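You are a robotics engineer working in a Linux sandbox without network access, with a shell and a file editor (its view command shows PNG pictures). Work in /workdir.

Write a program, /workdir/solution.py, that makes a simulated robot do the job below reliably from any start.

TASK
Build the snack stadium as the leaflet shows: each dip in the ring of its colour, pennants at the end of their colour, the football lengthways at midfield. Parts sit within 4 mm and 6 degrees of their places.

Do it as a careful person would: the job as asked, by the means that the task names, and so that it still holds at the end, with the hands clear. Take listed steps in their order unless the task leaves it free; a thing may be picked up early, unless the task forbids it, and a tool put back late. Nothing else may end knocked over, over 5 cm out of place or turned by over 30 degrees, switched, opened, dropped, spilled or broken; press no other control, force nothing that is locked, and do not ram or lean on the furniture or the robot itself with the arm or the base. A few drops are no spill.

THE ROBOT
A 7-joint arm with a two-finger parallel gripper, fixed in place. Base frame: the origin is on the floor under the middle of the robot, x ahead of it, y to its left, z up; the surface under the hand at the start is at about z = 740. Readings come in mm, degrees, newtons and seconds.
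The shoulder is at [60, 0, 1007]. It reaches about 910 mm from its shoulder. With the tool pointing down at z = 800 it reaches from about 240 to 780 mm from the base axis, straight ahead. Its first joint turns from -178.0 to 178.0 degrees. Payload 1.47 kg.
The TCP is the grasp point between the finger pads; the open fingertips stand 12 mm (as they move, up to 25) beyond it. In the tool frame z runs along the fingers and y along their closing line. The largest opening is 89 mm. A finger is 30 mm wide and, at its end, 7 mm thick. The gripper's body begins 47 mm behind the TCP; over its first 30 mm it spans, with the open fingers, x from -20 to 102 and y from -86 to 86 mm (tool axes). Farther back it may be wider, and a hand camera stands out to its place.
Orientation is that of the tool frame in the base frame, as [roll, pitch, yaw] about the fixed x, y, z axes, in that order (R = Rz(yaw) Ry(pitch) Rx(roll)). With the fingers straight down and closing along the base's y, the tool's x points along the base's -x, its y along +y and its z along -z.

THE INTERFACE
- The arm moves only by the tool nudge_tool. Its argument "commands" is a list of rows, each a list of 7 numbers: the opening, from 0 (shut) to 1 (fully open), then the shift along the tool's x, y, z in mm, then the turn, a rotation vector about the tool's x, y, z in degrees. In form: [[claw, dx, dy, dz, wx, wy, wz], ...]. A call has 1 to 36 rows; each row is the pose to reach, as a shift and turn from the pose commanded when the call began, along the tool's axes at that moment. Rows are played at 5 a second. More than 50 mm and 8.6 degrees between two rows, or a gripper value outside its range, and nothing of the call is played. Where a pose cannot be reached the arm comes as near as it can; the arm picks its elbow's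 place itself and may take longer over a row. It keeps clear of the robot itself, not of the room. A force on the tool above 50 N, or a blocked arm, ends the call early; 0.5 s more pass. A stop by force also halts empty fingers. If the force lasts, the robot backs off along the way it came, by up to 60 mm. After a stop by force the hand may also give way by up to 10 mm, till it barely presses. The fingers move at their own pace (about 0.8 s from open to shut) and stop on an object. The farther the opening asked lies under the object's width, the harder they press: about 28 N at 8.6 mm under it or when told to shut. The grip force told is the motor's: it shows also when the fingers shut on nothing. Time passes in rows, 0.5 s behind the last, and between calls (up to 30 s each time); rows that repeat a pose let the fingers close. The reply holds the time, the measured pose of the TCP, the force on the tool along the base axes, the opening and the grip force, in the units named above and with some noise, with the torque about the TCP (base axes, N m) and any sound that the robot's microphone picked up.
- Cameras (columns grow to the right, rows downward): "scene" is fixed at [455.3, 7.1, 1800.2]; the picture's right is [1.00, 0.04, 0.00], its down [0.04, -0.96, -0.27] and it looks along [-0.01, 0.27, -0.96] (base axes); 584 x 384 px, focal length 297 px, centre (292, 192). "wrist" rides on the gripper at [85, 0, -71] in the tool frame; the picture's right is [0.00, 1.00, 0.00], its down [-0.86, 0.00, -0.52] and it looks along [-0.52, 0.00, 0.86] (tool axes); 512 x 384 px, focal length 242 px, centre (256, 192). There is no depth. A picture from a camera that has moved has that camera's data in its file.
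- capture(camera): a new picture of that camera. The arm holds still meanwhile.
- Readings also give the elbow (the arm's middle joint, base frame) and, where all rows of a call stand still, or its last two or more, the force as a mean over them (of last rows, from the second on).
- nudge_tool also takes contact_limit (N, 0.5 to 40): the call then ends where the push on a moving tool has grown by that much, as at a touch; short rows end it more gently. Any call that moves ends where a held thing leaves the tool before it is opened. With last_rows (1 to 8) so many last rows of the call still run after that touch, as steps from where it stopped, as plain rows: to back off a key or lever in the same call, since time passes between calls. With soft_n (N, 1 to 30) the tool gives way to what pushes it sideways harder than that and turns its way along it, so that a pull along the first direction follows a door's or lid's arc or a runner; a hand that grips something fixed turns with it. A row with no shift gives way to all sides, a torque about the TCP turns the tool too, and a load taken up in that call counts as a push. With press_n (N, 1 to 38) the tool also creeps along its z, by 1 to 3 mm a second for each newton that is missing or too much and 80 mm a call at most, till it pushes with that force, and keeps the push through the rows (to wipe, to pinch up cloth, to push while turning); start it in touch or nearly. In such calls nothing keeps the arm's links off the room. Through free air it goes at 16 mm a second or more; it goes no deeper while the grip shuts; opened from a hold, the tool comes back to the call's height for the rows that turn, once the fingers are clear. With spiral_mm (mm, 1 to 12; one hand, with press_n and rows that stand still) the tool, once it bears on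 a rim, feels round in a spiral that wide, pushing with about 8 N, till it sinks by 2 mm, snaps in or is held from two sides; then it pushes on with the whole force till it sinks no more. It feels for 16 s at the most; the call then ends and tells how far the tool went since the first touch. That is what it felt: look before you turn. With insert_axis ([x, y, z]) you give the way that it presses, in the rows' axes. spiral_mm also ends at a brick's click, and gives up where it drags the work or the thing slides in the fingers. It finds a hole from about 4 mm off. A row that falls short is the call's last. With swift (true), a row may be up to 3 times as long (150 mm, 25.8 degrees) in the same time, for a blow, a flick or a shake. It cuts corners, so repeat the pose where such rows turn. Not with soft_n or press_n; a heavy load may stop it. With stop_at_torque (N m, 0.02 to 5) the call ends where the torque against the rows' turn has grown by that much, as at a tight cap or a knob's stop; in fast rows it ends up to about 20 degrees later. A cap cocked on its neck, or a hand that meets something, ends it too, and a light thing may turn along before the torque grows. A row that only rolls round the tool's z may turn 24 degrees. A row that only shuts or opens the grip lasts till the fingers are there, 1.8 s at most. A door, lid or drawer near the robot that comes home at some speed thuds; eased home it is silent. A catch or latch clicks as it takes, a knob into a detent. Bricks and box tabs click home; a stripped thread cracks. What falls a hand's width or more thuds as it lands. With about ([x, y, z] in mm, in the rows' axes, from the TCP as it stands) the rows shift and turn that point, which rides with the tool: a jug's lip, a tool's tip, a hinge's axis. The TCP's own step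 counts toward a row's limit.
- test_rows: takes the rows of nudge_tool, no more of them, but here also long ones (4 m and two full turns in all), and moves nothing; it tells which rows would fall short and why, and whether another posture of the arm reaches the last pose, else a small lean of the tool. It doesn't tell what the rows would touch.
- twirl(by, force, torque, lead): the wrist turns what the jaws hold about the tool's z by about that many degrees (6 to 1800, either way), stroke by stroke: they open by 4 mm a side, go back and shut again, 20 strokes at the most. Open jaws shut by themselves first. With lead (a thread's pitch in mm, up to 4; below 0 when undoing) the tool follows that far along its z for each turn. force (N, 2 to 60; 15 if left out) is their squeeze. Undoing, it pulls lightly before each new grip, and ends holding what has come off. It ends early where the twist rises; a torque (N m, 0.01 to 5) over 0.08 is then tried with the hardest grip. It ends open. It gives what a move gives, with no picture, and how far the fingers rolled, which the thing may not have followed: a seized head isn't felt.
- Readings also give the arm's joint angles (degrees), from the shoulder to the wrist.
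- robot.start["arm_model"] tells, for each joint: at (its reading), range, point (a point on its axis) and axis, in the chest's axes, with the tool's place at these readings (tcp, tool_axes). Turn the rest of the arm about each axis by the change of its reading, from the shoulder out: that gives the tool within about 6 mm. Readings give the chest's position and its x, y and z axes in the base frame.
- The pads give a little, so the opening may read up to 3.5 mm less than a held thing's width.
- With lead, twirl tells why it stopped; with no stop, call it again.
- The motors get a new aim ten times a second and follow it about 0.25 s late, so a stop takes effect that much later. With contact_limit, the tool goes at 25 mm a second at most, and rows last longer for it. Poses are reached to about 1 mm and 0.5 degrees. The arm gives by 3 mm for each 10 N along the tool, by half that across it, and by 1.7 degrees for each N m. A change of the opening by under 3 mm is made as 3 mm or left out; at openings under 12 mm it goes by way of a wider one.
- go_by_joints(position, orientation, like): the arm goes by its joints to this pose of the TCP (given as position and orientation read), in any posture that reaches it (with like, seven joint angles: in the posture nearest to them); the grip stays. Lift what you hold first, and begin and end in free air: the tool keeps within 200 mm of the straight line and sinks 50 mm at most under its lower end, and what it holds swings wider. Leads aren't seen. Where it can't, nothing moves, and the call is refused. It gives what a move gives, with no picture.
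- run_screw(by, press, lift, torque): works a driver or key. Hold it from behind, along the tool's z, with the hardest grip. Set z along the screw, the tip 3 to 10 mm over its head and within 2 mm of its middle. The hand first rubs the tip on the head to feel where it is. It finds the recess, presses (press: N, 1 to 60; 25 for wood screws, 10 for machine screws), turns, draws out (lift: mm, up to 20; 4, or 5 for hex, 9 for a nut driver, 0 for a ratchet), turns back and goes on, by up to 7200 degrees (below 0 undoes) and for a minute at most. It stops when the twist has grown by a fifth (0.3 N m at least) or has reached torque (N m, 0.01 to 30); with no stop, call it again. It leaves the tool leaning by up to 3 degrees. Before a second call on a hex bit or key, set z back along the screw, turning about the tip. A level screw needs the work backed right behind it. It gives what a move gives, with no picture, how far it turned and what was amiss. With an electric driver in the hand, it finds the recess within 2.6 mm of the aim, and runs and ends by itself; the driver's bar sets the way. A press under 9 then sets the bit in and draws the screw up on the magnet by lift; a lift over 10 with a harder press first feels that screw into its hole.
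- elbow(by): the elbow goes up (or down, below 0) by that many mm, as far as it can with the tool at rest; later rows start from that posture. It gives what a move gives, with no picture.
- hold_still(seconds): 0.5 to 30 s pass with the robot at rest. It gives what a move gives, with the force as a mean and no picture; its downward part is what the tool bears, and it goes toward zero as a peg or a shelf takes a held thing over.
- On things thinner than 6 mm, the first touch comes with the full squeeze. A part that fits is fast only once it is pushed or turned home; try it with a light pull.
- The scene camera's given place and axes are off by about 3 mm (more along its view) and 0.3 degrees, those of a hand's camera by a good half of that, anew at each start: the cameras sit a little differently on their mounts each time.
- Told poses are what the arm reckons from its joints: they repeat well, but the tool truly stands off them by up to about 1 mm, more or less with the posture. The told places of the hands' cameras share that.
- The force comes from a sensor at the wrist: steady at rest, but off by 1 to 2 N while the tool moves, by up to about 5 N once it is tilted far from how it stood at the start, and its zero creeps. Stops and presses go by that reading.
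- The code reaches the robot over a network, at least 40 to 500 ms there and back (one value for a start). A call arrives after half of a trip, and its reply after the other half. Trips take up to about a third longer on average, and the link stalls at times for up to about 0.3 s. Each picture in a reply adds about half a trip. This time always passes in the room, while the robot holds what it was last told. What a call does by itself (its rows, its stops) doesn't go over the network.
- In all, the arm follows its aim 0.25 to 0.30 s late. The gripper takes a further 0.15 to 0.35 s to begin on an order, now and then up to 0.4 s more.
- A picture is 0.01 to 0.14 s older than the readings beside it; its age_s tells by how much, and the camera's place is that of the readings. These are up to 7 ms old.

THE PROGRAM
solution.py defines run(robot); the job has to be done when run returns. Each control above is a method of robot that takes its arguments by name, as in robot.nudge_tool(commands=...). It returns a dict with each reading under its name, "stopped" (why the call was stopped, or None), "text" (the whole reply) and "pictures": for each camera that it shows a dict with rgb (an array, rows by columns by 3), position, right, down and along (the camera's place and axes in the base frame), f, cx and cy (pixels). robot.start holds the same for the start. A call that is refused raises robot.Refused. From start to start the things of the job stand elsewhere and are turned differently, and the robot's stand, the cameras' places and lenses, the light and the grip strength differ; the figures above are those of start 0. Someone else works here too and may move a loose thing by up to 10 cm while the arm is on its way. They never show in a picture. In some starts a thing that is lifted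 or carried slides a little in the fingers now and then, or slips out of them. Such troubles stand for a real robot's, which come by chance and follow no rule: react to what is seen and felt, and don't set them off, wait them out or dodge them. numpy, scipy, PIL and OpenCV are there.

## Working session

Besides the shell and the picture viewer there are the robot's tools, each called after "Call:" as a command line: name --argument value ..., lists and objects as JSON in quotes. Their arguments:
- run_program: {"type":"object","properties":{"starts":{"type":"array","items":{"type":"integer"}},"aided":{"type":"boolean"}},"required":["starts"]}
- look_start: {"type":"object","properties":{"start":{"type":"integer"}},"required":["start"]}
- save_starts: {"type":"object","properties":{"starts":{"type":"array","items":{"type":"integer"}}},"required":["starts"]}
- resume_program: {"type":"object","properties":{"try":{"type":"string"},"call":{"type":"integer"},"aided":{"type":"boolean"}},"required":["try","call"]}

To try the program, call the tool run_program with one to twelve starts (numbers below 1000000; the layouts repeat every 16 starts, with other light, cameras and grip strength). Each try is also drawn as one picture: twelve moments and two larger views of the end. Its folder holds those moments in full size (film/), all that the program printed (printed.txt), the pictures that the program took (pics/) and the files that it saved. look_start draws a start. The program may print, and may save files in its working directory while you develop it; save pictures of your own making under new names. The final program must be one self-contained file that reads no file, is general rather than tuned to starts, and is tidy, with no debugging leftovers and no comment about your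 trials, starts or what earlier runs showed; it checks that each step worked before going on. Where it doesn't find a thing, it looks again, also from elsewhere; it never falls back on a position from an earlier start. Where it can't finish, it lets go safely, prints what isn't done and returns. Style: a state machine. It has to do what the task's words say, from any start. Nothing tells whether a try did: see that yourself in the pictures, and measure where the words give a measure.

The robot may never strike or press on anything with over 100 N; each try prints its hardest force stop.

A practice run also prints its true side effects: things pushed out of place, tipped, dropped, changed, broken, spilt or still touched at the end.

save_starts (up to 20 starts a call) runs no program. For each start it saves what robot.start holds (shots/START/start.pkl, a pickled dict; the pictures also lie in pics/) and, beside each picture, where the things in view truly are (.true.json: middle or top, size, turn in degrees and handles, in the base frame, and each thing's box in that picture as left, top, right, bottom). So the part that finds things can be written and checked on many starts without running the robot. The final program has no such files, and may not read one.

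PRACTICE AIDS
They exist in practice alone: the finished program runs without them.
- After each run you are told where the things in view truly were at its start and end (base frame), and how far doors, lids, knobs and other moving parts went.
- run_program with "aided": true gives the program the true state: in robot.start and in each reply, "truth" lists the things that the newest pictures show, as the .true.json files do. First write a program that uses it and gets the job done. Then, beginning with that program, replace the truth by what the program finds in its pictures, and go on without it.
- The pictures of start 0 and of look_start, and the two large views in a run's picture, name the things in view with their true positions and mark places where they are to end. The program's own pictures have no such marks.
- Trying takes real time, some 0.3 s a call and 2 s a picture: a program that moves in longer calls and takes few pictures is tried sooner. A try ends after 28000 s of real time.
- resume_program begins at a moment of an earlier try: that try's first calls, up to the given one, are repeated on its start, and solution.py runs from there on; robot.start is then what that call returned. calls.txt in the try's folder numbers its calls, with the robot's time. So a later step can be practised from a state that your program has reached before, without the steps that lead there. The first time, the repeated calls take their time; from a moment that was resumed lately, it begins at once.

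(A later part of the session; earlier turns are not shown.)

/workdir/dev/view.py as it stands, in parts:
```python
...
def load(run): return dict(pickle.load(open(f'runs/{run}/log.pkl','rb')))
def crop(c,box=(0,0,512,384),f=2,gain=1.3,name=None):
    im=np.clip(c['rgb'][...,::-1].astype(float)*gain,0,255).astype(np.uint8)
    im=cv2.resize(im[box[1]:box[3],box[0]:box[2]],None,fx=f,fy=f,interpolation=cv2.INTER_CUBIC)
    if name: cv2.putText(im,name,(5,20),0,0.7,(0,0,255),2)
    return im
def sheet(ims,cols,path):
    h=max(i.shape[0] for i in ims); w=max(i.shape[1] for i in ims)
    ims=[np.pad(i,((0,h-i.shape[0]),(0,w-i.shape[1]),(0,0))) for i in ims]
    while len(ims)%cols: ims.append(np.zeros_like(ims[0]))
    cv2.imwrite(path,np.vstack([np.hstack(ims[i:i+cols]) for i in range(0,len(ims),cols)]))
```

```bash
cd /workdir; ls; ls src dev runs tmp | head -120; cat src/a_geometry.py; cat dev/survey.py
```

```text
dev
pics
runs
shots
solution.py
src
start0
tmp
dev:
base.py
g0.py
gv.py
m1.py
m2.py
m3.py
survey.py
view.py

runs:
002_start1
003_start0
004_start0
005_start0
006_start0
007_start4
008_start0
008_start1
008_start10
008_start11
008_start12
008_start2
008_start3
008_start5
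008_start6
008_start7
008_start8
008_start9
009_start13
009_start14
009_start15

src:
a_geometry.py

tmp:
a.png
b.png
board.pkl
c.png
e_above.png
e_all.png
e_done.png
e_p157_120.png
e_p157_205.png
e_p260_120.png
e_p260_205.png
e_p362_120.png
e_p362_205.png
e_p55_120.png
e_p55_205.png
e_scene.png
e_top.png
m0.png
m1.png
m2.png
m3.png
# ---------------------------------------------------------------- geometry

UP = np.array([0.0, 0.0, 1.0])
inv = np.linalg.inv
norm = np.linalg.norm


def pose(position=(0, 0, 0), rotation=np.eye(3)):
    T = np.eye(4)
    T[:3, :3], T[:3, 3] = rotation, position
    return T


def shift(x, y, z):
    return pose((x, y, z))


def turn(axis, degrees):
    return pose(rotation=Rotation.from_euler(axis, degrees, degrees=True).as_matrix())


def flat(x, y, z, yaw):
    return shift(x, y, z) @ turn("z", yaw)


def twist(step):
    """The pose of six numbers: a shift in mm and a rotation vector in degrees."""
    return pose(step[:3], Rotation.from_rotvec(step[3:], degrees=True).as_matrix())


def untwist(T):
    return np.r_[T[:3, 3], Rotation.from_matrix(T[:3, :3]).as_rotvec(degrees=True)]


def apply(T, points):
    return np.asarray(points, float) @ T[:3, :3].T + T[:3, 3]


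def unit(v):
    return v / np.maximum(norm(v, axis=-1, keepdims=True), 1e-9)


def wrap(degrees):
    return (degrees + 180) % 360 - 180


def bearing(v):
    return np.degrees(np.arctan2(v[1], v[0]))


def swing(a, b):
    """The smallest turn that takes direction a to direction b."""
    axis = np.cross(a, b)
    return twist(np.r_[0, 0, 0, unit(axis) * np.degrees(np.arctan2(norm(axis), a @ b))])


def about(point, T):
    return shift(*point) @ T @ shift(*-np.asarray(point, float))


def gap(A, B):
    """Distance in mm and angle in degrees between two poses."""
    step = untwist(inv(A) @ B)
    return norm(step[:3]), norm(step[3:])
import numpy as np, cv2, pickle
from scipy.spatial.transform import Rotation
exec_geometry
DOWN=turn('y',180)
SH=np.array([60.,0,1007])
CAM=np.array([85.,0,-71])
def polar(T):
    az=bearing(T[:3,3]-SH); lean=swing(DOWN[:3,:3]@T[2,:3],UP)
    h=bearing((T@inv(lean@DOWN))[:3,0])
    return np.r_[az,norm((T[:3,3]-SH)[:2]),T[2,3],wrap(h-az-180),untwist(lean)[3:5]]
def unpolar(q):
    return shift(SH[0],SH[1],q[2])@turn('z',q[0])@shift(q[1],0,0)@turn('z',q[3]+180)@twist(np.r_[0,0,0,q[4:],0])@DOWN
class Arm:
    def __init__(s,r): s.r=r; s.take(r.start); s.aim=s.at; s.log=[]
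    def take(s,a): s.last=a; s.at=pose(a['position'],Rotation.from_euler('xyz',a['orientation'],degrees=True).as_matrix())
    def play(s,P):
        for i in range(0,len(P),36):
            s.take(s.r.nudge_tool(commands=[[1.0,*map(float,untwist(inv(s.aim)@T))] for T in P[i:i+36]])); s.aim=P[i:i+36][-1]
            if gap(s.aim,s.at)[0]>4 or s.last['stopped']: print(s.last['text']); s.aim=s.at; return
    def go(s,T):
        a,b=polar(s.aim),polar(T); n=1
        while True:
            P=[unpolar(a+(b-a)*k/n) for k in range(n+1)]
            g=np.max([gap(x,y) for x,y in zip(P,P[1:])],0)
            if g[0]<45 and g[1]<8: break
            n+=1
        s.play(P[1:]+P[-1:])
    def shot(s,name,cam='wrist'):
        a=s.r.capture(camera=cam); s.log.append((name,dict(a['pictures'][cam],at=s.at,opening=s.last['opening'],truth=a.get('truth'),joints=s.last['joint angles'])))
def view(az,r,z,spin,tilt):
    T=unpolar(np.r_[az,r,z,spin,0,-tilt]); return T@shift(*-CAM)
def run(robot):
    A=Arm(robot); c=robot.start['pictures']['scene']
    mid=c['position']+c['along']*(740-c['position'][2])/c['along'][2]; a0=bearing(mid-SH)
    side=1 if polar(A.aim)[0]>a0 else -1
    print('start',robot.start['joint angles'],polar(A.aim).round())
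    A.go(shift(0,0,max(0,1060-A.aim[2,3]))@A.aim)
    for i,d in enumerate((56,28,0,-28,-56)):
        A.go(view(a0+side*d,390,1120,0,-22)); A.shot('near%d'%i)
        if i==0: print(A.last['joint angles'],A.last['elbow']); A.take(robot.elbow(by=80)); print(A.last['joint angles'],A.last['elbow'],gap(A.at,A.aim),A.last['stopped'])
    for i,d in enumerate((-50,-30,-10,10,30,50)):
        A.go(view(a0+side*d,570,1150,0,-33)); A.shot('far%d'%i)
    A.shot('scene','scene')
    b=[t for t in robot.start['truth'] if t['name']=='stadium field'][0]['centre']
    az=bearing(np.array(b)-SH)
    for i,(spin,tilt,d) in enumerate(((-135,0,250),(-45,-20,200),(45,0,250),(135,-20,200),(0,0,180))):
        R=unpolar(np.r_[az,0,0,spin,0,-tilt])[:3,:3]
        A.go(pose(np.r_[b[:2],752]-R@np.array([-.4,0,.917])*d-R@CAM,R)); A.shot('cal%d'%i)
    print(A.last['joint angles'])
    if abs(c['f']-511.3)<.1:
        A.go(view(0,400,1150,0,0))
        for i,sp in enumerate((0,90)):
            if i==0: A.go(unpolar(np.r_[0,400,1350,0,0,88]))
            else: A.play([A.aim@turn('z',k*7.5) for k in range(1,13)])
            A.shot('grip%d'%i,'scene')
            A.take(robot.nudge_tool(commands=[[.14,0,0,0,0,0,0]]*4)); A.shot('gripc%d'%i,'scene')
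    pickle.dump(A.log,open('log.pkl','wb'))
```

```bash
cd /workdir; cat dev/g0.py; cat dev/m1.py dev/m2.py dev/m3.py dev/view.py
```

```text
"""measurement helpers (development only)"""
import numpy as np, cv2, pickle
from scipy.spatial.transform import Rotation as Rot
from scipy.spatial import ConvexHull
from scipy.ndimage import map_coordinates
def frame(p=(0,0,0),yaw=0,R=None):
    T=np.eye(4); T[:3,3]=p; T[:3,:3]=Rot.from_euler('z',yaw,degrees=True).as_matrix() if R is None else R; return T
def twist(v): return frame(v[:3],R=Rot.from_rotvec(v[3:],degrees=True).as_matrix())
def ap(T,p): return np.asarray(p,float)@T[:3,:3].T+T[:3,3]
inv=np.linalg.inv
class Pic:
    def __init__(s,c):
        s.c=c; s.rgb=c['rgb']; s.T0=frame(c['position'],R=Rot.from_matrix(np.c_[c['right'],c['down'],c['along']]).as_matrix()); s.T=s.T0.copy()
        s.f=c['f']; s.cc=np.array([c['cx'],c['cy']])-.5
        s.im=cv2.GaussianBlur(s.rgb.astype(np.float32),(0,0),0.6)
    def proj(s,p,T=None):
        q=ap(inv(s.T if T is None else T),p); return q[...,:2]/q[...,2:]*s.f+s.cc
    def rect(s,T,xr,yr,res):
        X,Y=np.meshgrid(np.arange(xr[0],xr[1],res),np.arange(yr[1],yr[0],-res))
        uv=s.proj(ap(T,np.stack([X,Y,0*X],-1))).astype(np.float32)
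        return cv2.remap(s.rgb,uv[...,0],uv[...,1],cv2.INTER_CUBIC)
class Shape:
    def __init__(s): s.P=[]; s.D=[]; s.lathes=[]; s.blocks=[]
    def line(s,a,b,n=8):
        a=np.array(a,float);b=np.array(b,float); t=np.linspace(.15,.85,n)[:,None]
        s.P.append(a+(b-a)*t); s.D.append(np.tile((b-a)/np.linalg.norm(b-a),(n,1)))
    def loop(s,pts,n=8):
        for a,b in zip(pts,np.roll(pts,-1,0)): s.line(a,b,n)
    def circle(s,c,r,n=48):
        a=np.arange(n)*2*np.pi/n
        s.P.append(np.c_[r*np.cos(a),r*np.sin(a),0*a]+c); s.D.append(np.c_[-np.sin(a),np.cos(a),0*a])
    def block(s,v):
        e=ConvexHull(v).equations; s.blocks.append(np.unique(e.round(5),axis=0))
    def loft(s,a,b,solid=True,n=8):
        s.loop(a,n); s.loop(b,n)
        for p,q in zip(a,b): s.line(p,q,n)
        if solid: s.block(np.r_[a,b])
    def box(s,c,hx,hy,z0,z1,n=8,edges=True):
        a=rect(c,hx,hy,z0);b=rect(c,hx,hy,z1)
        s.loft(a,b,n=n) if edges else s.block(np.r_[a,b])
    def lathe(s,T,r,z,solid=True):
        r=np.array(r,float);z=np.array(z,float); s.lathes.append((T,r,z))
        a=np.arange(16)*np.pi/8
        if solid: s.block(ap(T,np.concatenate([np.c_[ri*np.cos(a),ri*np.sin(a),0*a+zi] for ri,zi in zip(r,z)])))
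    def contour(s,eye):
        P=list(s.P);D=list(s.D)
        for T,r,z in s.lathes:
            e=ap(inv(T),eye)
            n=6 if len(r)==2 else 1
            t=((np.arange(n)+.5)/n)[None]
            rr=(r[:-1,None]+np.diff(r)[:,None]*t).ravel(); zz=(z[:-1,None]+np.diff(z)[:,None]*t).ravel(); k=np.repeat(np.diff(r)/np.diff(z),n)
            c=(rr+k*(e[2]-zz))/np.hypot(e[0],e[1]); c=np.where(abs(c)<1,c,np.nan)
            for sg in(1,-1):
                a=np.arctan2(e[1],e[0])+sg*np.arccos(c); p=np.c_[rr*np.cos(a),rr*np.sin(a),zz]
                d=np.cross(np.c_[np.cos(a),np.sin(a),-k],e-p); d/=np.linalg.norm(d,axis=1)[:,None]
                P.append(ap(T,p)); D.append(d@T[:3,:3].T)
        return np.concatenate(P),np.concatenate(D)
    def visible(s,P,eye,shrink=.15):
        ok=np.isfinite(P[:,0])
        for e in s.blocks:
            a=P@e[:,:3].T+e[:,3]+shrink; b=eye@e[:,:3].T+e[:,3]+shrink
            with np.errstate(all='ignore'):
                t=a/(a-b)
                t0=np.where(a>b,t,-1).max(1); t1=np.where(a<b,t,2).min(1)
            ok&=~(np.maximum(t0,0)<np.minimum(t1,1))
        return ok
def rect(c,hx,hy,z): return np.array([[c[0]+a*hx,c[1]+b*hy,z] for a,b in((1,1),(-1,1),(-1,-1),(1,-1))],float)
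def match(pic,uv,nrm,reach,thr=3):
    k=np.arange(-reach-1,reach+1.01,.5)
    q=(uv[:,None]+nrm[:,None]*k[None,:,None]).astype(np.float32)
    tn=np.c_[-nrm[:,1],nrm[:,0]].astype(np.float32)[:,None]
    prof=sum(cv2.remap(pic.im,(q+tn*o)[...,0],(q+tn*o)[...,1],cv2.INTER_CUBIC) for o in(-1,0,1))/3
    g=np.linalg.norm(prof[:,2:]-prof[:,:-2],axis=2); kk=k[1:-1]
    pk=(g[:,1:-1]>=g[:,2:])&(g[:,1:-1]>g[:,:-2])
    sc=np.where(pk,g[:,1:-1]*np.exp(-.5*(kk[1:-1]/reach)**2*2),0); i=sc.argmax(1)+1; j=np.arange(len(g))
    a,b,c=g[j,i-1],g[j,i],g[j,i+1]
    off=kk[i]+.25*(a-c)/np.minimum(a-2*b+c,-1e-6)
    return off,np.where((sc.max(1)>0)&(b>thr),b,0)
def fingers(uv): 
    u,v=uv.T; return ~((u>3)&(u<508)&(v>3)&(v<365))|((v>226)&(abs(u-256)>85))
def bundle(build,par,free,items,reaches=(4,3,2,1.5,1.5,1.2),prior={}):
    """build(par)->list of (shape,T,pic,camT)"""
    par=dict(par)
    def geo(par):
        out=[]
        for sh,T,pic,C in build(par,items):
            eye=ap(inv(T),C[:3,3]); P,D=sh.contour(eye); out.append((pic,pic.proj(ap(T,P),C),pic.proj(ap(T,P+D*.1),C),sh,P,eye))
        return out
    for reach in reaches:
        G=geo(par); M=[]
        for pic,uv,uv2,sh,P,eye in G:
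            t=uv2-uv; ln=np.linalg.norm(t,axis=1); t/=ln[:,None]; n=np.c_[-t[:,1],t[:,0]]
            ok=sh.visible(P,eye)&~fingers(uv)&(ln>0.02)
            off,st=match(pic,uv[ok],n[ok],reach); M.append((ok,n[ok],off,st,uv[ok]))
        r=np.concatenate([m[2] for m in M]); w0=np.concatenate([np.minimum(m[3]/15,1) for m in M])
        J=[]
        for k in free:
            p=dict(par); p[k]+=.01
            J.append(np.concatenate([((g[1][m[0]]-m[4])*m[1]).sum(1)/.01 for g,m in zip(geo(p),M)]))
        J=np.nan_to_num(np.array(J).T); d=np.zeros(len(free))
        for _ in range(8):
            w=w0/(1+((r-J@d)/(reach*.3))**2)**2
            pw=np.array([1/prior[k][1]**2 if k in prior else .02 for k in free]); pe=np.array([prior[k][0]-par[k] if k in prior else 0 for k in free])
            H=J.T@(J*w[:,None])+np.diag(pw); d=np.linalg.solve(H,J.T@(w*r)+pw*pe)
        for k,x in zip(free,d): par[k]+=x
    sd=np.sqrt(np.diag(np.linalg.inv(H)))*.3
    e=r-J@d
    print('median res %.2f n %d'%(np.median(abs(e[w0>.5])),len(e)),' '.join('%s=%.2f(%.2f)'%(k,par[k],s) for k,s in zip(free,sd) if not k.startswith('_')))
    return par
def overlay(build,par,items,f=4,pad=12,maxs=640):
    ims=[]
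    for sh,T,pic,C in build(par,items):
        eye=ap(inv(T),C[:3,3]); P,D=sh.contour(eye); ok=sh.visible(P,eye); uv=pic.proj(ap(T,P[ok]),C); uv=uv[~fingers(uv)]
        lo=np.maximum(uv.min(0)-pad,0).astype(int); hi=(uv.max(0)+pad).astype(int)
        k=min(f*2,maxs/(hi-lo).max())
        im=np.clip(pic.rgb[lo[1]:hi[1],lo[0]:hi[0],::-1]*1.4,0,255).astype(np.uint8); im=cv2.resize(im,None,fx=k,fy=k,interpolation=cv2.INTER_CUBIC)
        for u in (uv-lo+.5)*k-.5: cv2.circle(im,tuple(np.round(u).astype(int)),1,(255,0,255),-1)
        ims.append(im)
    return ims
import sys; sys.path.insert(0,'dev')
from g0 import *; from view import load,sheet
L={k:Pic(v) for k,v in load('004_start0').items()}
def board(p):
    s=Shape(); h=p['h']
    s.loop(rect((0,0),170,130,h),30); s.box((0,0),170,130,0,h,edges=False)
    s.loop(rect((0,0),p['fx'],p['fy'],h+p['fz']),30)
    for a in(1,-1):
        for b in(1,-1):
            c=(a*p['px'],b*p['py']); s.loft(rect(c,p['pw'],p['pw'],h),rect(c,p['pw'],p['pw'],p['pz'])); s.loft(rect(c,p['pw'],p['pw'],p['pz']),rect(c,p['pt'],p['pt'],p['ph']),n=4)
            c=(a*p['rx'],b*p['ry'],p['rz']); s.circle(c,p['ro']); s.circle(c,p['ri'])
        c=(a*p['gx'],0); s.loft(rect(c,p['gw'],p['gw'],h),rect(c,p['gw'],p['gw'],p['gz']),n=4); s.loft(rect(c,p['gw'],p['gw'],p['gz']),rect(c,p['gt'],p['gt'],p['gh']),n=4)
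    return s
def cam(p,pic): return pic.T0@twist([p['c%d'%i] for i in range(6)])
def build(p,items):
    s=board(p)
    return [(s,frame((p['x']+p.get('_x'+n,0),p['y']+p.get('_y'+n,0),740+p.get('_z'+n,0)),p['a']),L[n],cam(p,L[n])) for n in items]
if __name__=='__main__':
    p=dict(x=363,y=322,a=-45,h=12,fx=132.5,fy=39.5,fz=0,px=150,py=110,pw=6,pz=37,pt=4.5,ph=42,rx=62,ry=74,rz=18,ro=27.5,ri=24,gx=112,gw=5,gz=21,gt=3.5,gh=24,**{'c%d'%i:0 for i in range(6)})
    items=['board0','board1','board2']
    C=['c%d'%i for i in range(6)]
    pr={k:(0,1 if i<3 else .05) for i,k in enumerate(C)}; p=bundle(build,p,['x','y','a']+C,items,prior=pr)
    items+=['peg0','peg1','gpeg0','gpeg1','ring0','ring1','goal0','dip1']
    p=bundle(build,p,['x','y','a']+C+'h fx fy rx ry rz ro ri'.split(),items,prior=pr)
    ex=[]
    for n in items:
        for k in 'xyz': p['_'+k+n]=0; ex.append('_'+k+n)
    pr={k:(0,.2) for k in ex}; p=bundle(build,p,ex,items,(2,1.5),prior=pr)
    print({n:[round(float(p['_'+k+n]),2) for k in 'xyz'] for n in items})
    p=bundle(build,p,ex+'fx fy fz rx ry rz ro ri px py pw pz pt ph gx gw gz gt gh'.split(),items,(3,2,2,1.5,1.5),prior=pr)
    print({n:[round(float(p['_'+k+n]),2) for k in 'xyz'] for n in items})
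    pickle.dump(p,open('tmp/board.pkl','wb'))
    ims=overlay(build,p,['peg0','peg1','gpeg0','gpeg1'],maxs=2200)
    def cut(n,pt,r=32):
        sh,T,pic,Cm=build(p,[n])[0]; eye=ap(inv(T),Cm[:3,3]); P,D=sh.contour(eye); uv=pic.proj(ap(T,P[sh.visible(P,eye)]),Cm)
        lo=(pic.proj(ap(T,pt),Cm)-r).astype(int); im=cv2.resize(pic.rgb[lo[1]:lo[1]+2*r,lo[0]:lo[0]+2*r,::-1],None,fx=6,fy=6,interpolation=cv2.INTER_CUBIC)
        for u in (uv-lo+.5)*6-.5: cv2.circle(im,tuple(np.round(u).astype(int)),1,(255,0,255),-1)
        return im
    sheet([cut('peg0',(-150,-110,28)),cut('peg1',(-150,-110,28)),cut('gpeg0',(-112,0,18)),cut('gpeg1',(-112,0,18))],4,'tmp/a.png')
import sys; sys.path.insert(0,'dev')
from g0 import *; from view import load,sheet
L={k:Pic(v) for k,v in load('004_start0').items()}
bp=pickle.load(open('tmp/board.pkl','rb')); CT=twist([bp['c%d'%i] for i in range(6)])
def mk(shape):
    def build(p,items):
        s=shape(p)
        return [(s,frame((p['x']+p.get('_x'+n,0),p['y']+p.get('_y'+n,0),739.6+p.get('_z'+n,0)),p['a']),L[n],L[n].T0@CT) for n in items]
    return build
def run(shape,p,items,dims,first=(5,4,3,2),a=True):
    b=mk(shape); base=['x','y']+(['a'] if a else [])
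    p=bundle(b,p,base,items,first)
    ex=['_'+k+n for n in items for k in 'xyz']; p.update({k:0 for k in ex})
    p=bundle(b,p,base+ex+dims.split(),items,(4,3,2,2,1.5,1.5,1.2),prior={k:(0,.15) for k in ex})
    return p,overlay(b,p,items,maxs=420)
def tower(p):
    s=Shape(); w,g,d=p['w'],p['g'],p['d']
    q=np.array([(w,-w),(w,-g),(d,-g),(d,g),(w,g)]); o=np.concatenate([q@np.array([[np.cos(t),np.sin(t)],[-np.sin(t),np.cos(t)]]) for t in np.arange(4)*np.pi/2])
    s.loft(np.c_[o,0*o[:,0]],np.c_[o,0*o[:,0]+p['h']],False,5); s.box((0,0),d,d,0,p['h'],edges=False)
    for a in(1,-1):
        for b in(1,-1): s.box((a*(w+g)/2,b*(w+g)/2),(w-g)/2,(w-g)/2,0,p['h'],edges=False)
    s.circle((0,0,p['h']),p['r']); return s
def goal(p):
    s=Shape(); s.box((0,0),p['b'],p['b'],0,p['bh']); s.box((0,0),p['s'],p['s'],p['bh'],p['c0z']); s.box((0,0),p['cx'],p['cy'],p['c0z'],p['c1z'])
    for b in(1,-1): s.lathe(frame((0,b*p['uy'],0)),[p['ur']]*2,[p['c1z'],p['h']]); s.circle((0,b*p['uy'],p['h']),p['ur'],10)
    return s
def score(p):
    s=Shape(); o=np.array([(p['w'],0),(p['w'],p['h']),(-p['w'],p['h']),(-p['w'],0),(-p['g'],0),(-p['g'],p['d']),(p['g'],p['d']),(p['g'],0)])
    s.loft(np.c_[0*o[:,0]+p['l'],o],np.c_[0*o[:,0]-p['l'],o],False); s.box((0,0),p['l'],p['w'],p['d'],p['h'],edges=False)
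    for b in(1,-1): s.box((0,b*(p['w']+p['g'])/2),p['l'],(p['w']-p['g'])/2,0,p['d'],edges=False)
    return s
def dip(p):
    s=Shape(); s.lathe(np.eye(4),[p['r0'],p['r1']],[0,p['h']]); s.circle((0,0,0),p['r0']); s.circle((0,0,p['h']),p['r1']); s.circle((0,0,p['h']),p['ri']); return s
def ball(p):
    s=Shape(); z=np.linspace(-1,1,25)*.98; r=p['r']*(1-abs(z)**p['e'])**p['q']
    s.lathe(frame((0,0,p['h']),R=Rot.from_euler('y',90,degrees=True).as_matrix()),r,z*p['l'],solid=False); return s
def pen(p):
    s=Shape()
    s.box((0,0),p['hl'],p['hw'],0,p['hh'])
    for i in range(4):
        x=(i-1.5)*p['sp']; T=frame((x,0,0)); s.lathe(T,[p['r']]*2,[p['hh'],p['z0']]); s.lathe(T,[p['rs']]*2,[p['z0'],p['z1']]); s.circle((x,0,p['z1']),p['rs'],12); s.circle((x,0,p['h']),p['rt'],12); s.circle((x,0,p['z0']),p['rs'],12)
        o=np.array([(6,p['z0']),(p['fl'],p['fz']),(6,p['z1'])]); s.loft(np.c_[0*o[:,0]+x+p['t'],o],np.c_[0*o[:,0]+x-p['t'],o])
    return s
if __name__=='__main__':
    ims=[]
    p,i=run(tower,dict(x=129,y=438,a=-80,w=18,g=3.7,d=11,h=75,r=6.2),['tower0','tower1'],'w g d r'); ims+=i
    p,i=run(goal,dict(x=618,y=333,a=0,b=14,bh=16,s=5,c0z=64,c1z=74,cx=7,cy=32,uy=29,ur=3,h=105),['goal0','goal1','goal2','goal3'],'b bh s c0z c1z cx cy uy ur h'); ims+=i
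    p,i=run(score,dict(x=618,y=152,a=131,w=11,l=45,h=54,g=4,d=14),['score0','score1','pen0','goal1'],'w l h g d'); ims+=i[:2]
    p,i=run(dip,dict(x=464,y=106,a=0,r0=22,r1=25,ri=23,h=36),['dip1','pen0','ball1'],'r0 r1 ri h',a=False); ims+=i[:1]
    p,i=run(dip,dict(x=509,y=20,a=0,r0=22,r1=25,ri=23,h=36),['dip0','dip1','ball1'],'r0 r1 ri h',a=False); ims+=i[:1]
    p,i=run(ball,dict(x=613,y=-8,a=36,r=21,l=35,h=20,e=2,q=.7),['ball0','ball1','ball2'],'r l h e q',(12,8,5,3)); ims+=i[:2]
    sheet(ims,4,'tmp/a.png')
import sys; sys.path.insert(0,'dev')
from m2 import *
def rack(p):
    s=Shape(); s.box((0,0),p['bl'],p['bw'],0,8,n=14)
    for i,l in enumerate((138,138,98,98)):
        y=(i-1.5)*40; s.box((p['o%d'%i],y+p['q%d'%i]),l,3,8,66,n=14)
        for a in(1,-1):
            for b in(1,-1): s.box((a*p['kx'],y+b*(p['kg']+p['kw'])/2),p['kl'],(p['kw']-p['kg'])/2,8,p['kh'],n=4)
    return s
ims=[]
p,i=run(pen,dict(x=691.8,y=191.4,a=-44,hl=82,hw=22,hh=28,sp=42,r=5.5,rs=6,rt=4.5,z0=66,z1=92,h=94,fl=46,fz=80,t=1),['pen0','pen1','pen2'],'hl hw hh sp r rs rt z0 z1 h fl fz t',(5,4))
p,i=run(pen,p,['pen0','pen1','pen2'],'hl hw hh sp r rs rt z0 z1 h fl fz t',(2,))
ims+=overlay(mk(pen),p,['pen0','pen1','pen2'],maxs=600)
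p,i=run(rack,dict(x=135.5,y=618,a=41,bl=82,bw=80,kx=66,kl=8,kg=3.5,kw=11,kh=22,o0=0,o1=0,o2=0,o3=0,q0=0,q1=0,q2=0,q3=0),['rack0','rack1','rack2'],'bl bw kx kl kg kw kh o0 o1 o2 o3 q0 q1 q2 q3')
ims+=overlay(mk(rack),p,['rack0','rack1','rack2'],maxs=600)
sheet(ims,3,'tmp/a.png')
import pickle,cv2,numpy as np,sys
def load(run): return dict(pickle.load(open(f'runs/{run}/log.pkl','rb')))
def crop(c,box=(0,0,512,384),f=2,gain=1.3,name=None):
    im=np.clip(c['rgb'][...,::-1].astype(float)*gain,0,255).astype(np.uint8)
    im=cv2.resize(im[box[1]:box[3],box[0]:box[2]],None,fx=f,fy=f,interpolation=cv2.INTER_CUBIC)
    if name: cv2.putText(im,name,(5,20),0,0.7,(0,0,255),2)
    return im
def sheet(ims,cols,path):
    h=max(i.shape[0] for i in ims); w=max(i.shape[1] for i in ims)
    ims=[np.pad(i,((0,h-i.shape[0]),(0,w-i.shape[1]),(0,0))) for i in ims]
    while len(ims)%cols: ims.append(np.zeros_like(ims[0]))
    cv2.imwrite(path,np.vstack([np.hstack(ims[i:i+cols]) for i in range(0,len(ims),cols)]))
```

```bash
cd /workdir; cat > dev/sv.py <<'E'
import sys; sys.path.insert(0,'dev')
from view import *
RUN={k:('007_start4' if k==4 else '009_start%d'%k if k>12 else '008_start%d'%k) for k in range(16)}
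if __name__=='__main__':
    L=load(RUN[int(sys.argv[1])])
    sheet([crop(L[n],f=1,gain=1.1,name=n) if n!='scene' else cv2.resize(crop(L[n],(0,0,584,384),f=1,gain=1.1),(512,384)) for n in L if not n.startswith('cal') and not n.startswith('grip')],4,'tmp/a.png')
E
python dev/sv.py 6; python - <<'E'
import json
for t in json.load(open('/workdir/shots/6/pics/000_scene.true.json')) if False else []: print(t)
E
ls shots/6 shots/6/pics; cat shots/6/pics/*scene.true.json | head -c 2500
```

```text
shots/6:
pics
start.pkl

shots/6/pics:
000_scene.json
000_scene.png
000_scene.true.json
000_wrist.json
000_wrist.png
000_wrist.true.json
{"time_s": 0.0, "things": [{"name": "stadium field", "centre": [449.0, 364.0, 761.0], "size": [340.0, 260.0, 42.0], "yaw": -45.0, "tilt": 0, "foot_top_z": [740.0, 782.0], "box": [191, 145, 304, 287]}, {"name": "corner tower", "centre": [54.0, 574.0, 778.0], "size": [36.0, 36.0, 75.0], "yaw": 52.0, "tilt": 0, "foot_top_z": [740.0, 815.0], "box": [107, 323, 140, 350]}, {"name": "corner tower", "centre": [257.0, 483.0, 778.0], "size": [36.0, 36.0, 75.0], "yaw": 130.0, "tilt": 0, "foot_top_z": [740.0, 815.0], "box": [184, 254, 209, 275]}, {"name": "corner tower", "centre": [494.0, 610.0, 778.0], "size": [36.0, 36.0, 75.0], "yaw": 171.0, "tilt": 0, "foot_top_z": [740.0, 815.0], "box": [173, 139, 200, 167]}, {"name": "corner tower", "centre": [330.0, 554.0, 778.0], "size": [36.0, 36.0, 75.0], "yaw": 1.0, "tilt": 0, "foot_top_z": [740.0, 815.0], "box": [167, 213, 194, 236]}, {"name": "long stadium wall", "centre": [256.0, 572.0, 777.0], "size": [276.0, 6.0, 58.0], "yaw": 42.0, "tilt": 0, "foot_top_z": [748.0, 806.0], "box": [138, 195, 185, 309]}, {"name": "long stadium wall", "centre": [229.0, 601.0, 777.0], "size": [276.0, 6.0, 58.0], "yaw": 42.0, "tilt":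 0, "foot_top_z": [748.0, 806.0], "box": [122, 201, 168, 316]}, {"name": "short stadium wall", "centre": [202.0, 631.0, 777.0], "size": [196.0, 6.0, 58.0], "yaw": 42.0, "tilt": 0, "foot_top_z": [748.0, 806.0], "box": [110, 223, 147, 306]}, {"name": "short stadium wall", "centre": [175.0, 660.0, 777.0], "size": [196.0, 6.0, 58.0], "yaw": 42.0, "tilt": 0, "foot_top_z": [748.0, 806.0], "box": [94, 230, 130, 313]}, {"name": "salsa dip", "centre": [602.0, 172.0, 758.0], "size": [50.0, 50.0, 36.0], "yaw": -44.0, "tilt": 0, "foot_top_z": [740.0, 776.0], "box": [361, 166, 382, 181]}, {"name": "guacamole dip", "centre": [456.0, 92.0, 758.0], "size": [50.0, 50.0, 36.0], "yaw": -74.0, "tilt": 0, "foot_top_z": [740.0, 776.0], "box": [372, 236, 393, 255]}, {"name": "queso dip", "centre": [642.0, 99.0, 758.0], "size": [50.0, 50.0, 36.0], "yaw": -32.0, "tilt": 0, "foot_top_z": [740.0, 776.0], "box": [394, 162, 416, 183]}, {"name": "sour cream dip", "centre": [548.0, 65.0, 758.0], "size": [50.0, 50.0, 36.0], "yaw": -49.0, "tilt": 0, "foot_top_z": [740.0, 776.0], "box": [402, 202, 418, 222]}, {"name": "goal post", "centre": [831.0, 299.0, 792.0], "size": [28.0, 64.0, 105.0], "yaw": 158.0, "tilt": 0, "foot_top_z": [740.0, 845.0], "box": [344, 54, 368, 89]}, {"name": "goal post", "centre": [679.0, 306.0, 792.0], "size": [28.0, 64.
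```

View /workdir/tmp/a.png

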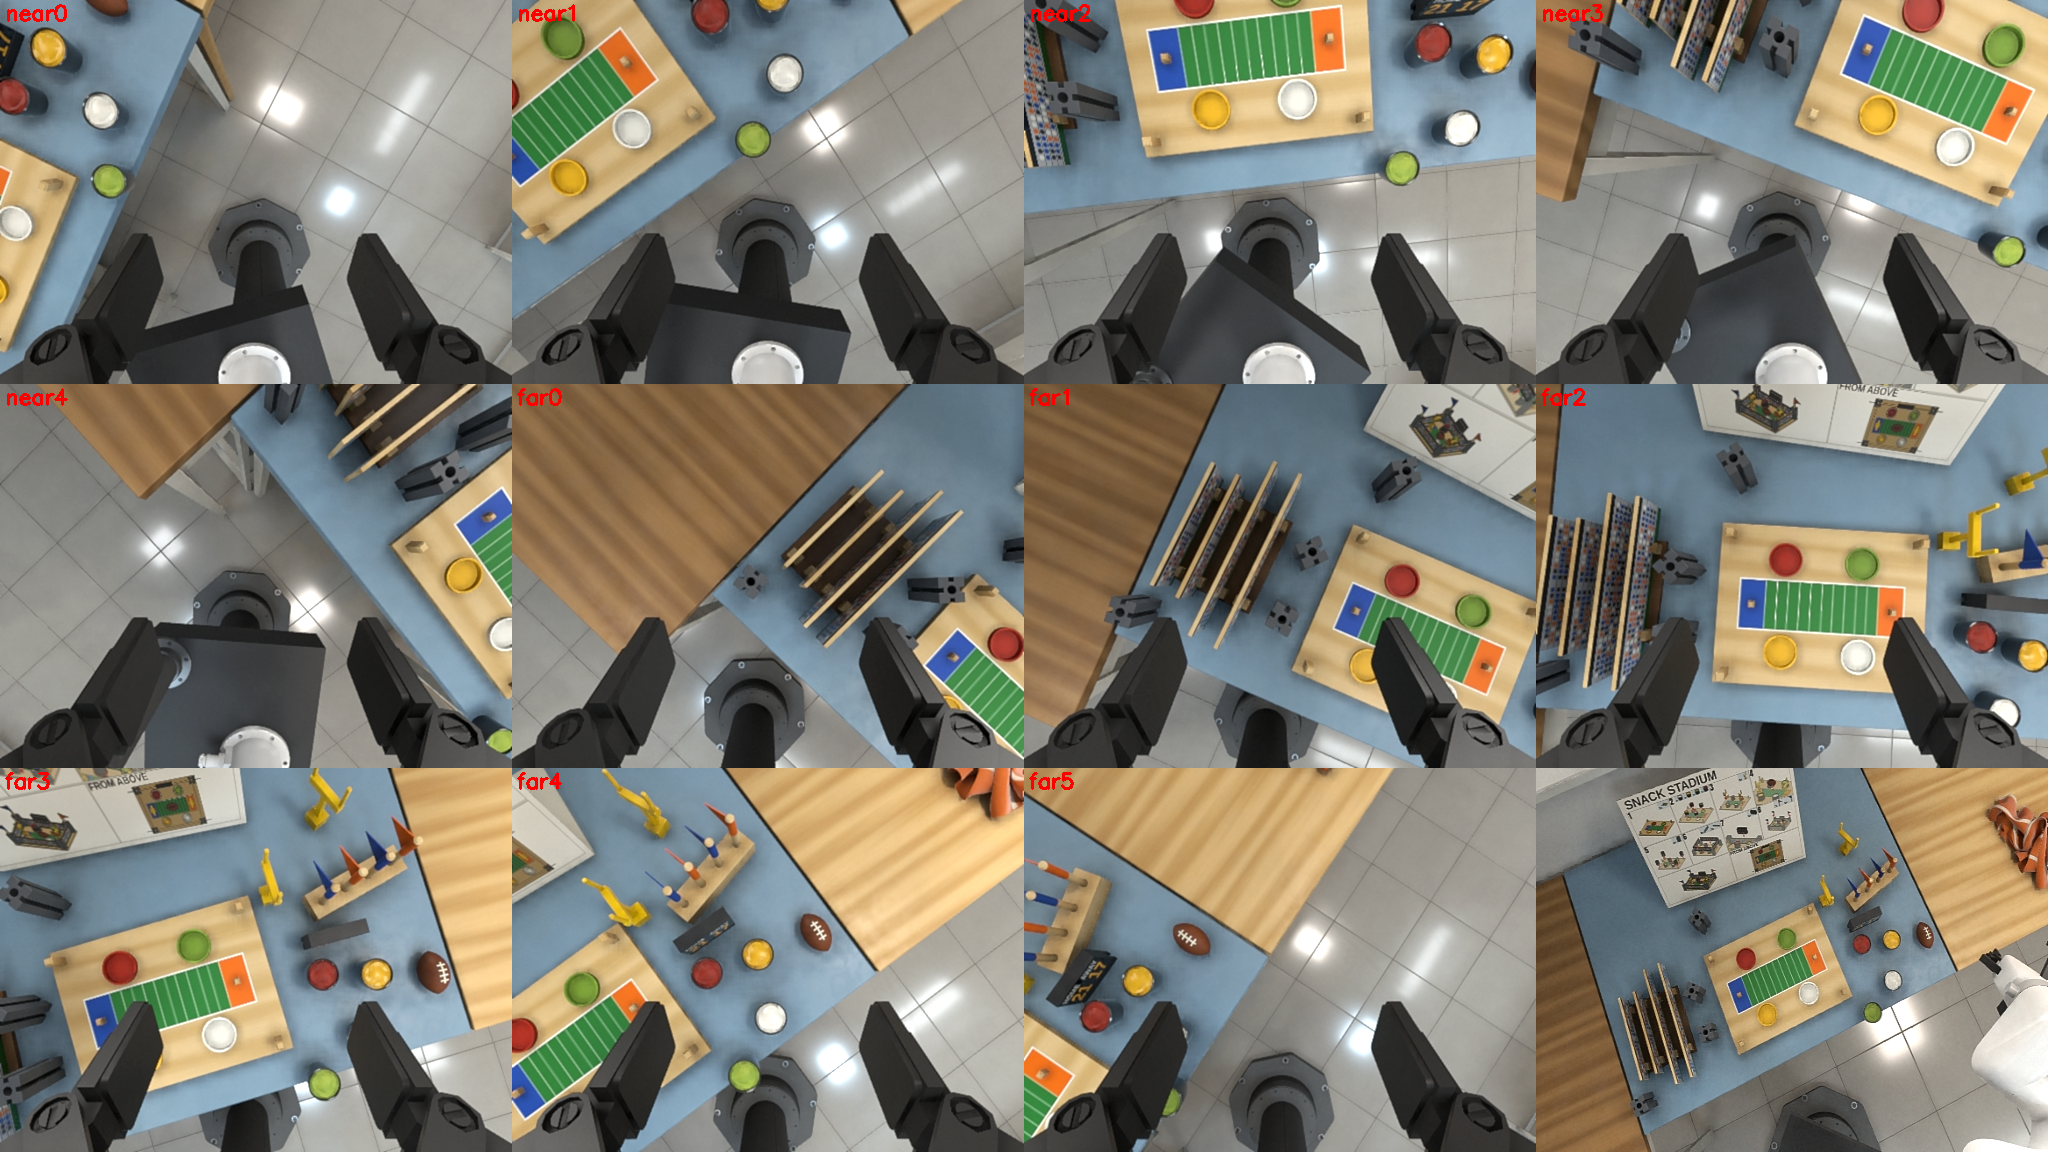

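```bash
cd /workdir; python - <<'E'
import sys; sys.path.insert(0,'dev')
from sv import *
ims=[]
for k in range(16):
    L=load(RUN[k]); c=L['scene']; print(k,c['rgb'].shape,round(c['f']),np.round(c['position']),np.round(c['along'],2), L['far0']['rgb'].shape, round(L['far0']['f'],1))
    ims.append(cv2.resize(crop(c,(0,0,2000,2000),f=1,gain=1.1,name=str(k)),(512,337)))
sheet(ims,4,'tmp/a.png')
E
```

```text
0 (384, 584, 3) 297 [ 455.    7. 1800.] [-0.01  0.27 -0.96] (384, 512, 3) 242.2
1 (384, 584, 3) 504 [ 115.  187. 1789.] [ 0.34  0.16 -0.92] (384, 512, 3) 242.2
2 (384, 584, 3) 390 [ 121.  228. 1842.] [ 0.24 -0.02 -0.97] (384, 512, 3) 242.2
3 (384, 584, 3) 528 [ 130.   86. 2164.] [ 0.12  0.18 -0.98] (384, 512, 3) 242.2
4 (384, 584, 3) 511 [ 261.   -4. 1839.] [ 0.2  -0.07 -0.98] (384, 512, 3) 242.2
5 (384, 584, 3) 528 [ -48.  198. 2172.] [ 0.3   0.12 -0.95] (384, 512, 3) 242.2
6 (384, 584, 3) 454 [ 293.  265. 1842.] [ 0.18  0.07 -0.98] (384, 512, 3) 242.2
7 (384, 584, 3) 351 [ 260.   25. 1871.] [ 0.13  0.09 -0.99] (384, 512, 3) 242.2
8 (384, 584, 3) 412 [ 251.   87. 1857.] [ 0.1   0.11 -0.99] (384, 512, 3) 242.2
9 (384, 584, 3) 416 [ 205.  228. 1802.] [ 0.22 -0.18 -0.96] (384, 512, 3) 242.2
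10 (384, 584, 3) 347 [  -8.  484. 1780.] [ 0.3  -0.12 -0.95] (384, 512, 3) 242.2
11 (384, 584, 3) 410 [ 128.  299. 1809.] [ 0.25  0.01 -0.97] (384, 512, 3) 242.2
12 (384, 584, 3) 311 [ 457.   45. 1797.] [-0.04  0.3  -0.95] (384, 512, 3) 242.2
13 (384, 584, 3) 390 [ 159.  232. 1857.] [ 0.15 -0.04 -0.99] (384, 512, 3) 242.2
14 (384, 584, 3) 348 [ 335.  -22. 1874.] [ 0.07  0.27 -0.96] (384, 512, 3) 242.2
15 (384, 584, 3) 377 [ 283.  397. 1806.] [ 0.15 -0.28 -0.95] (384, 512, 3) 242.2
```

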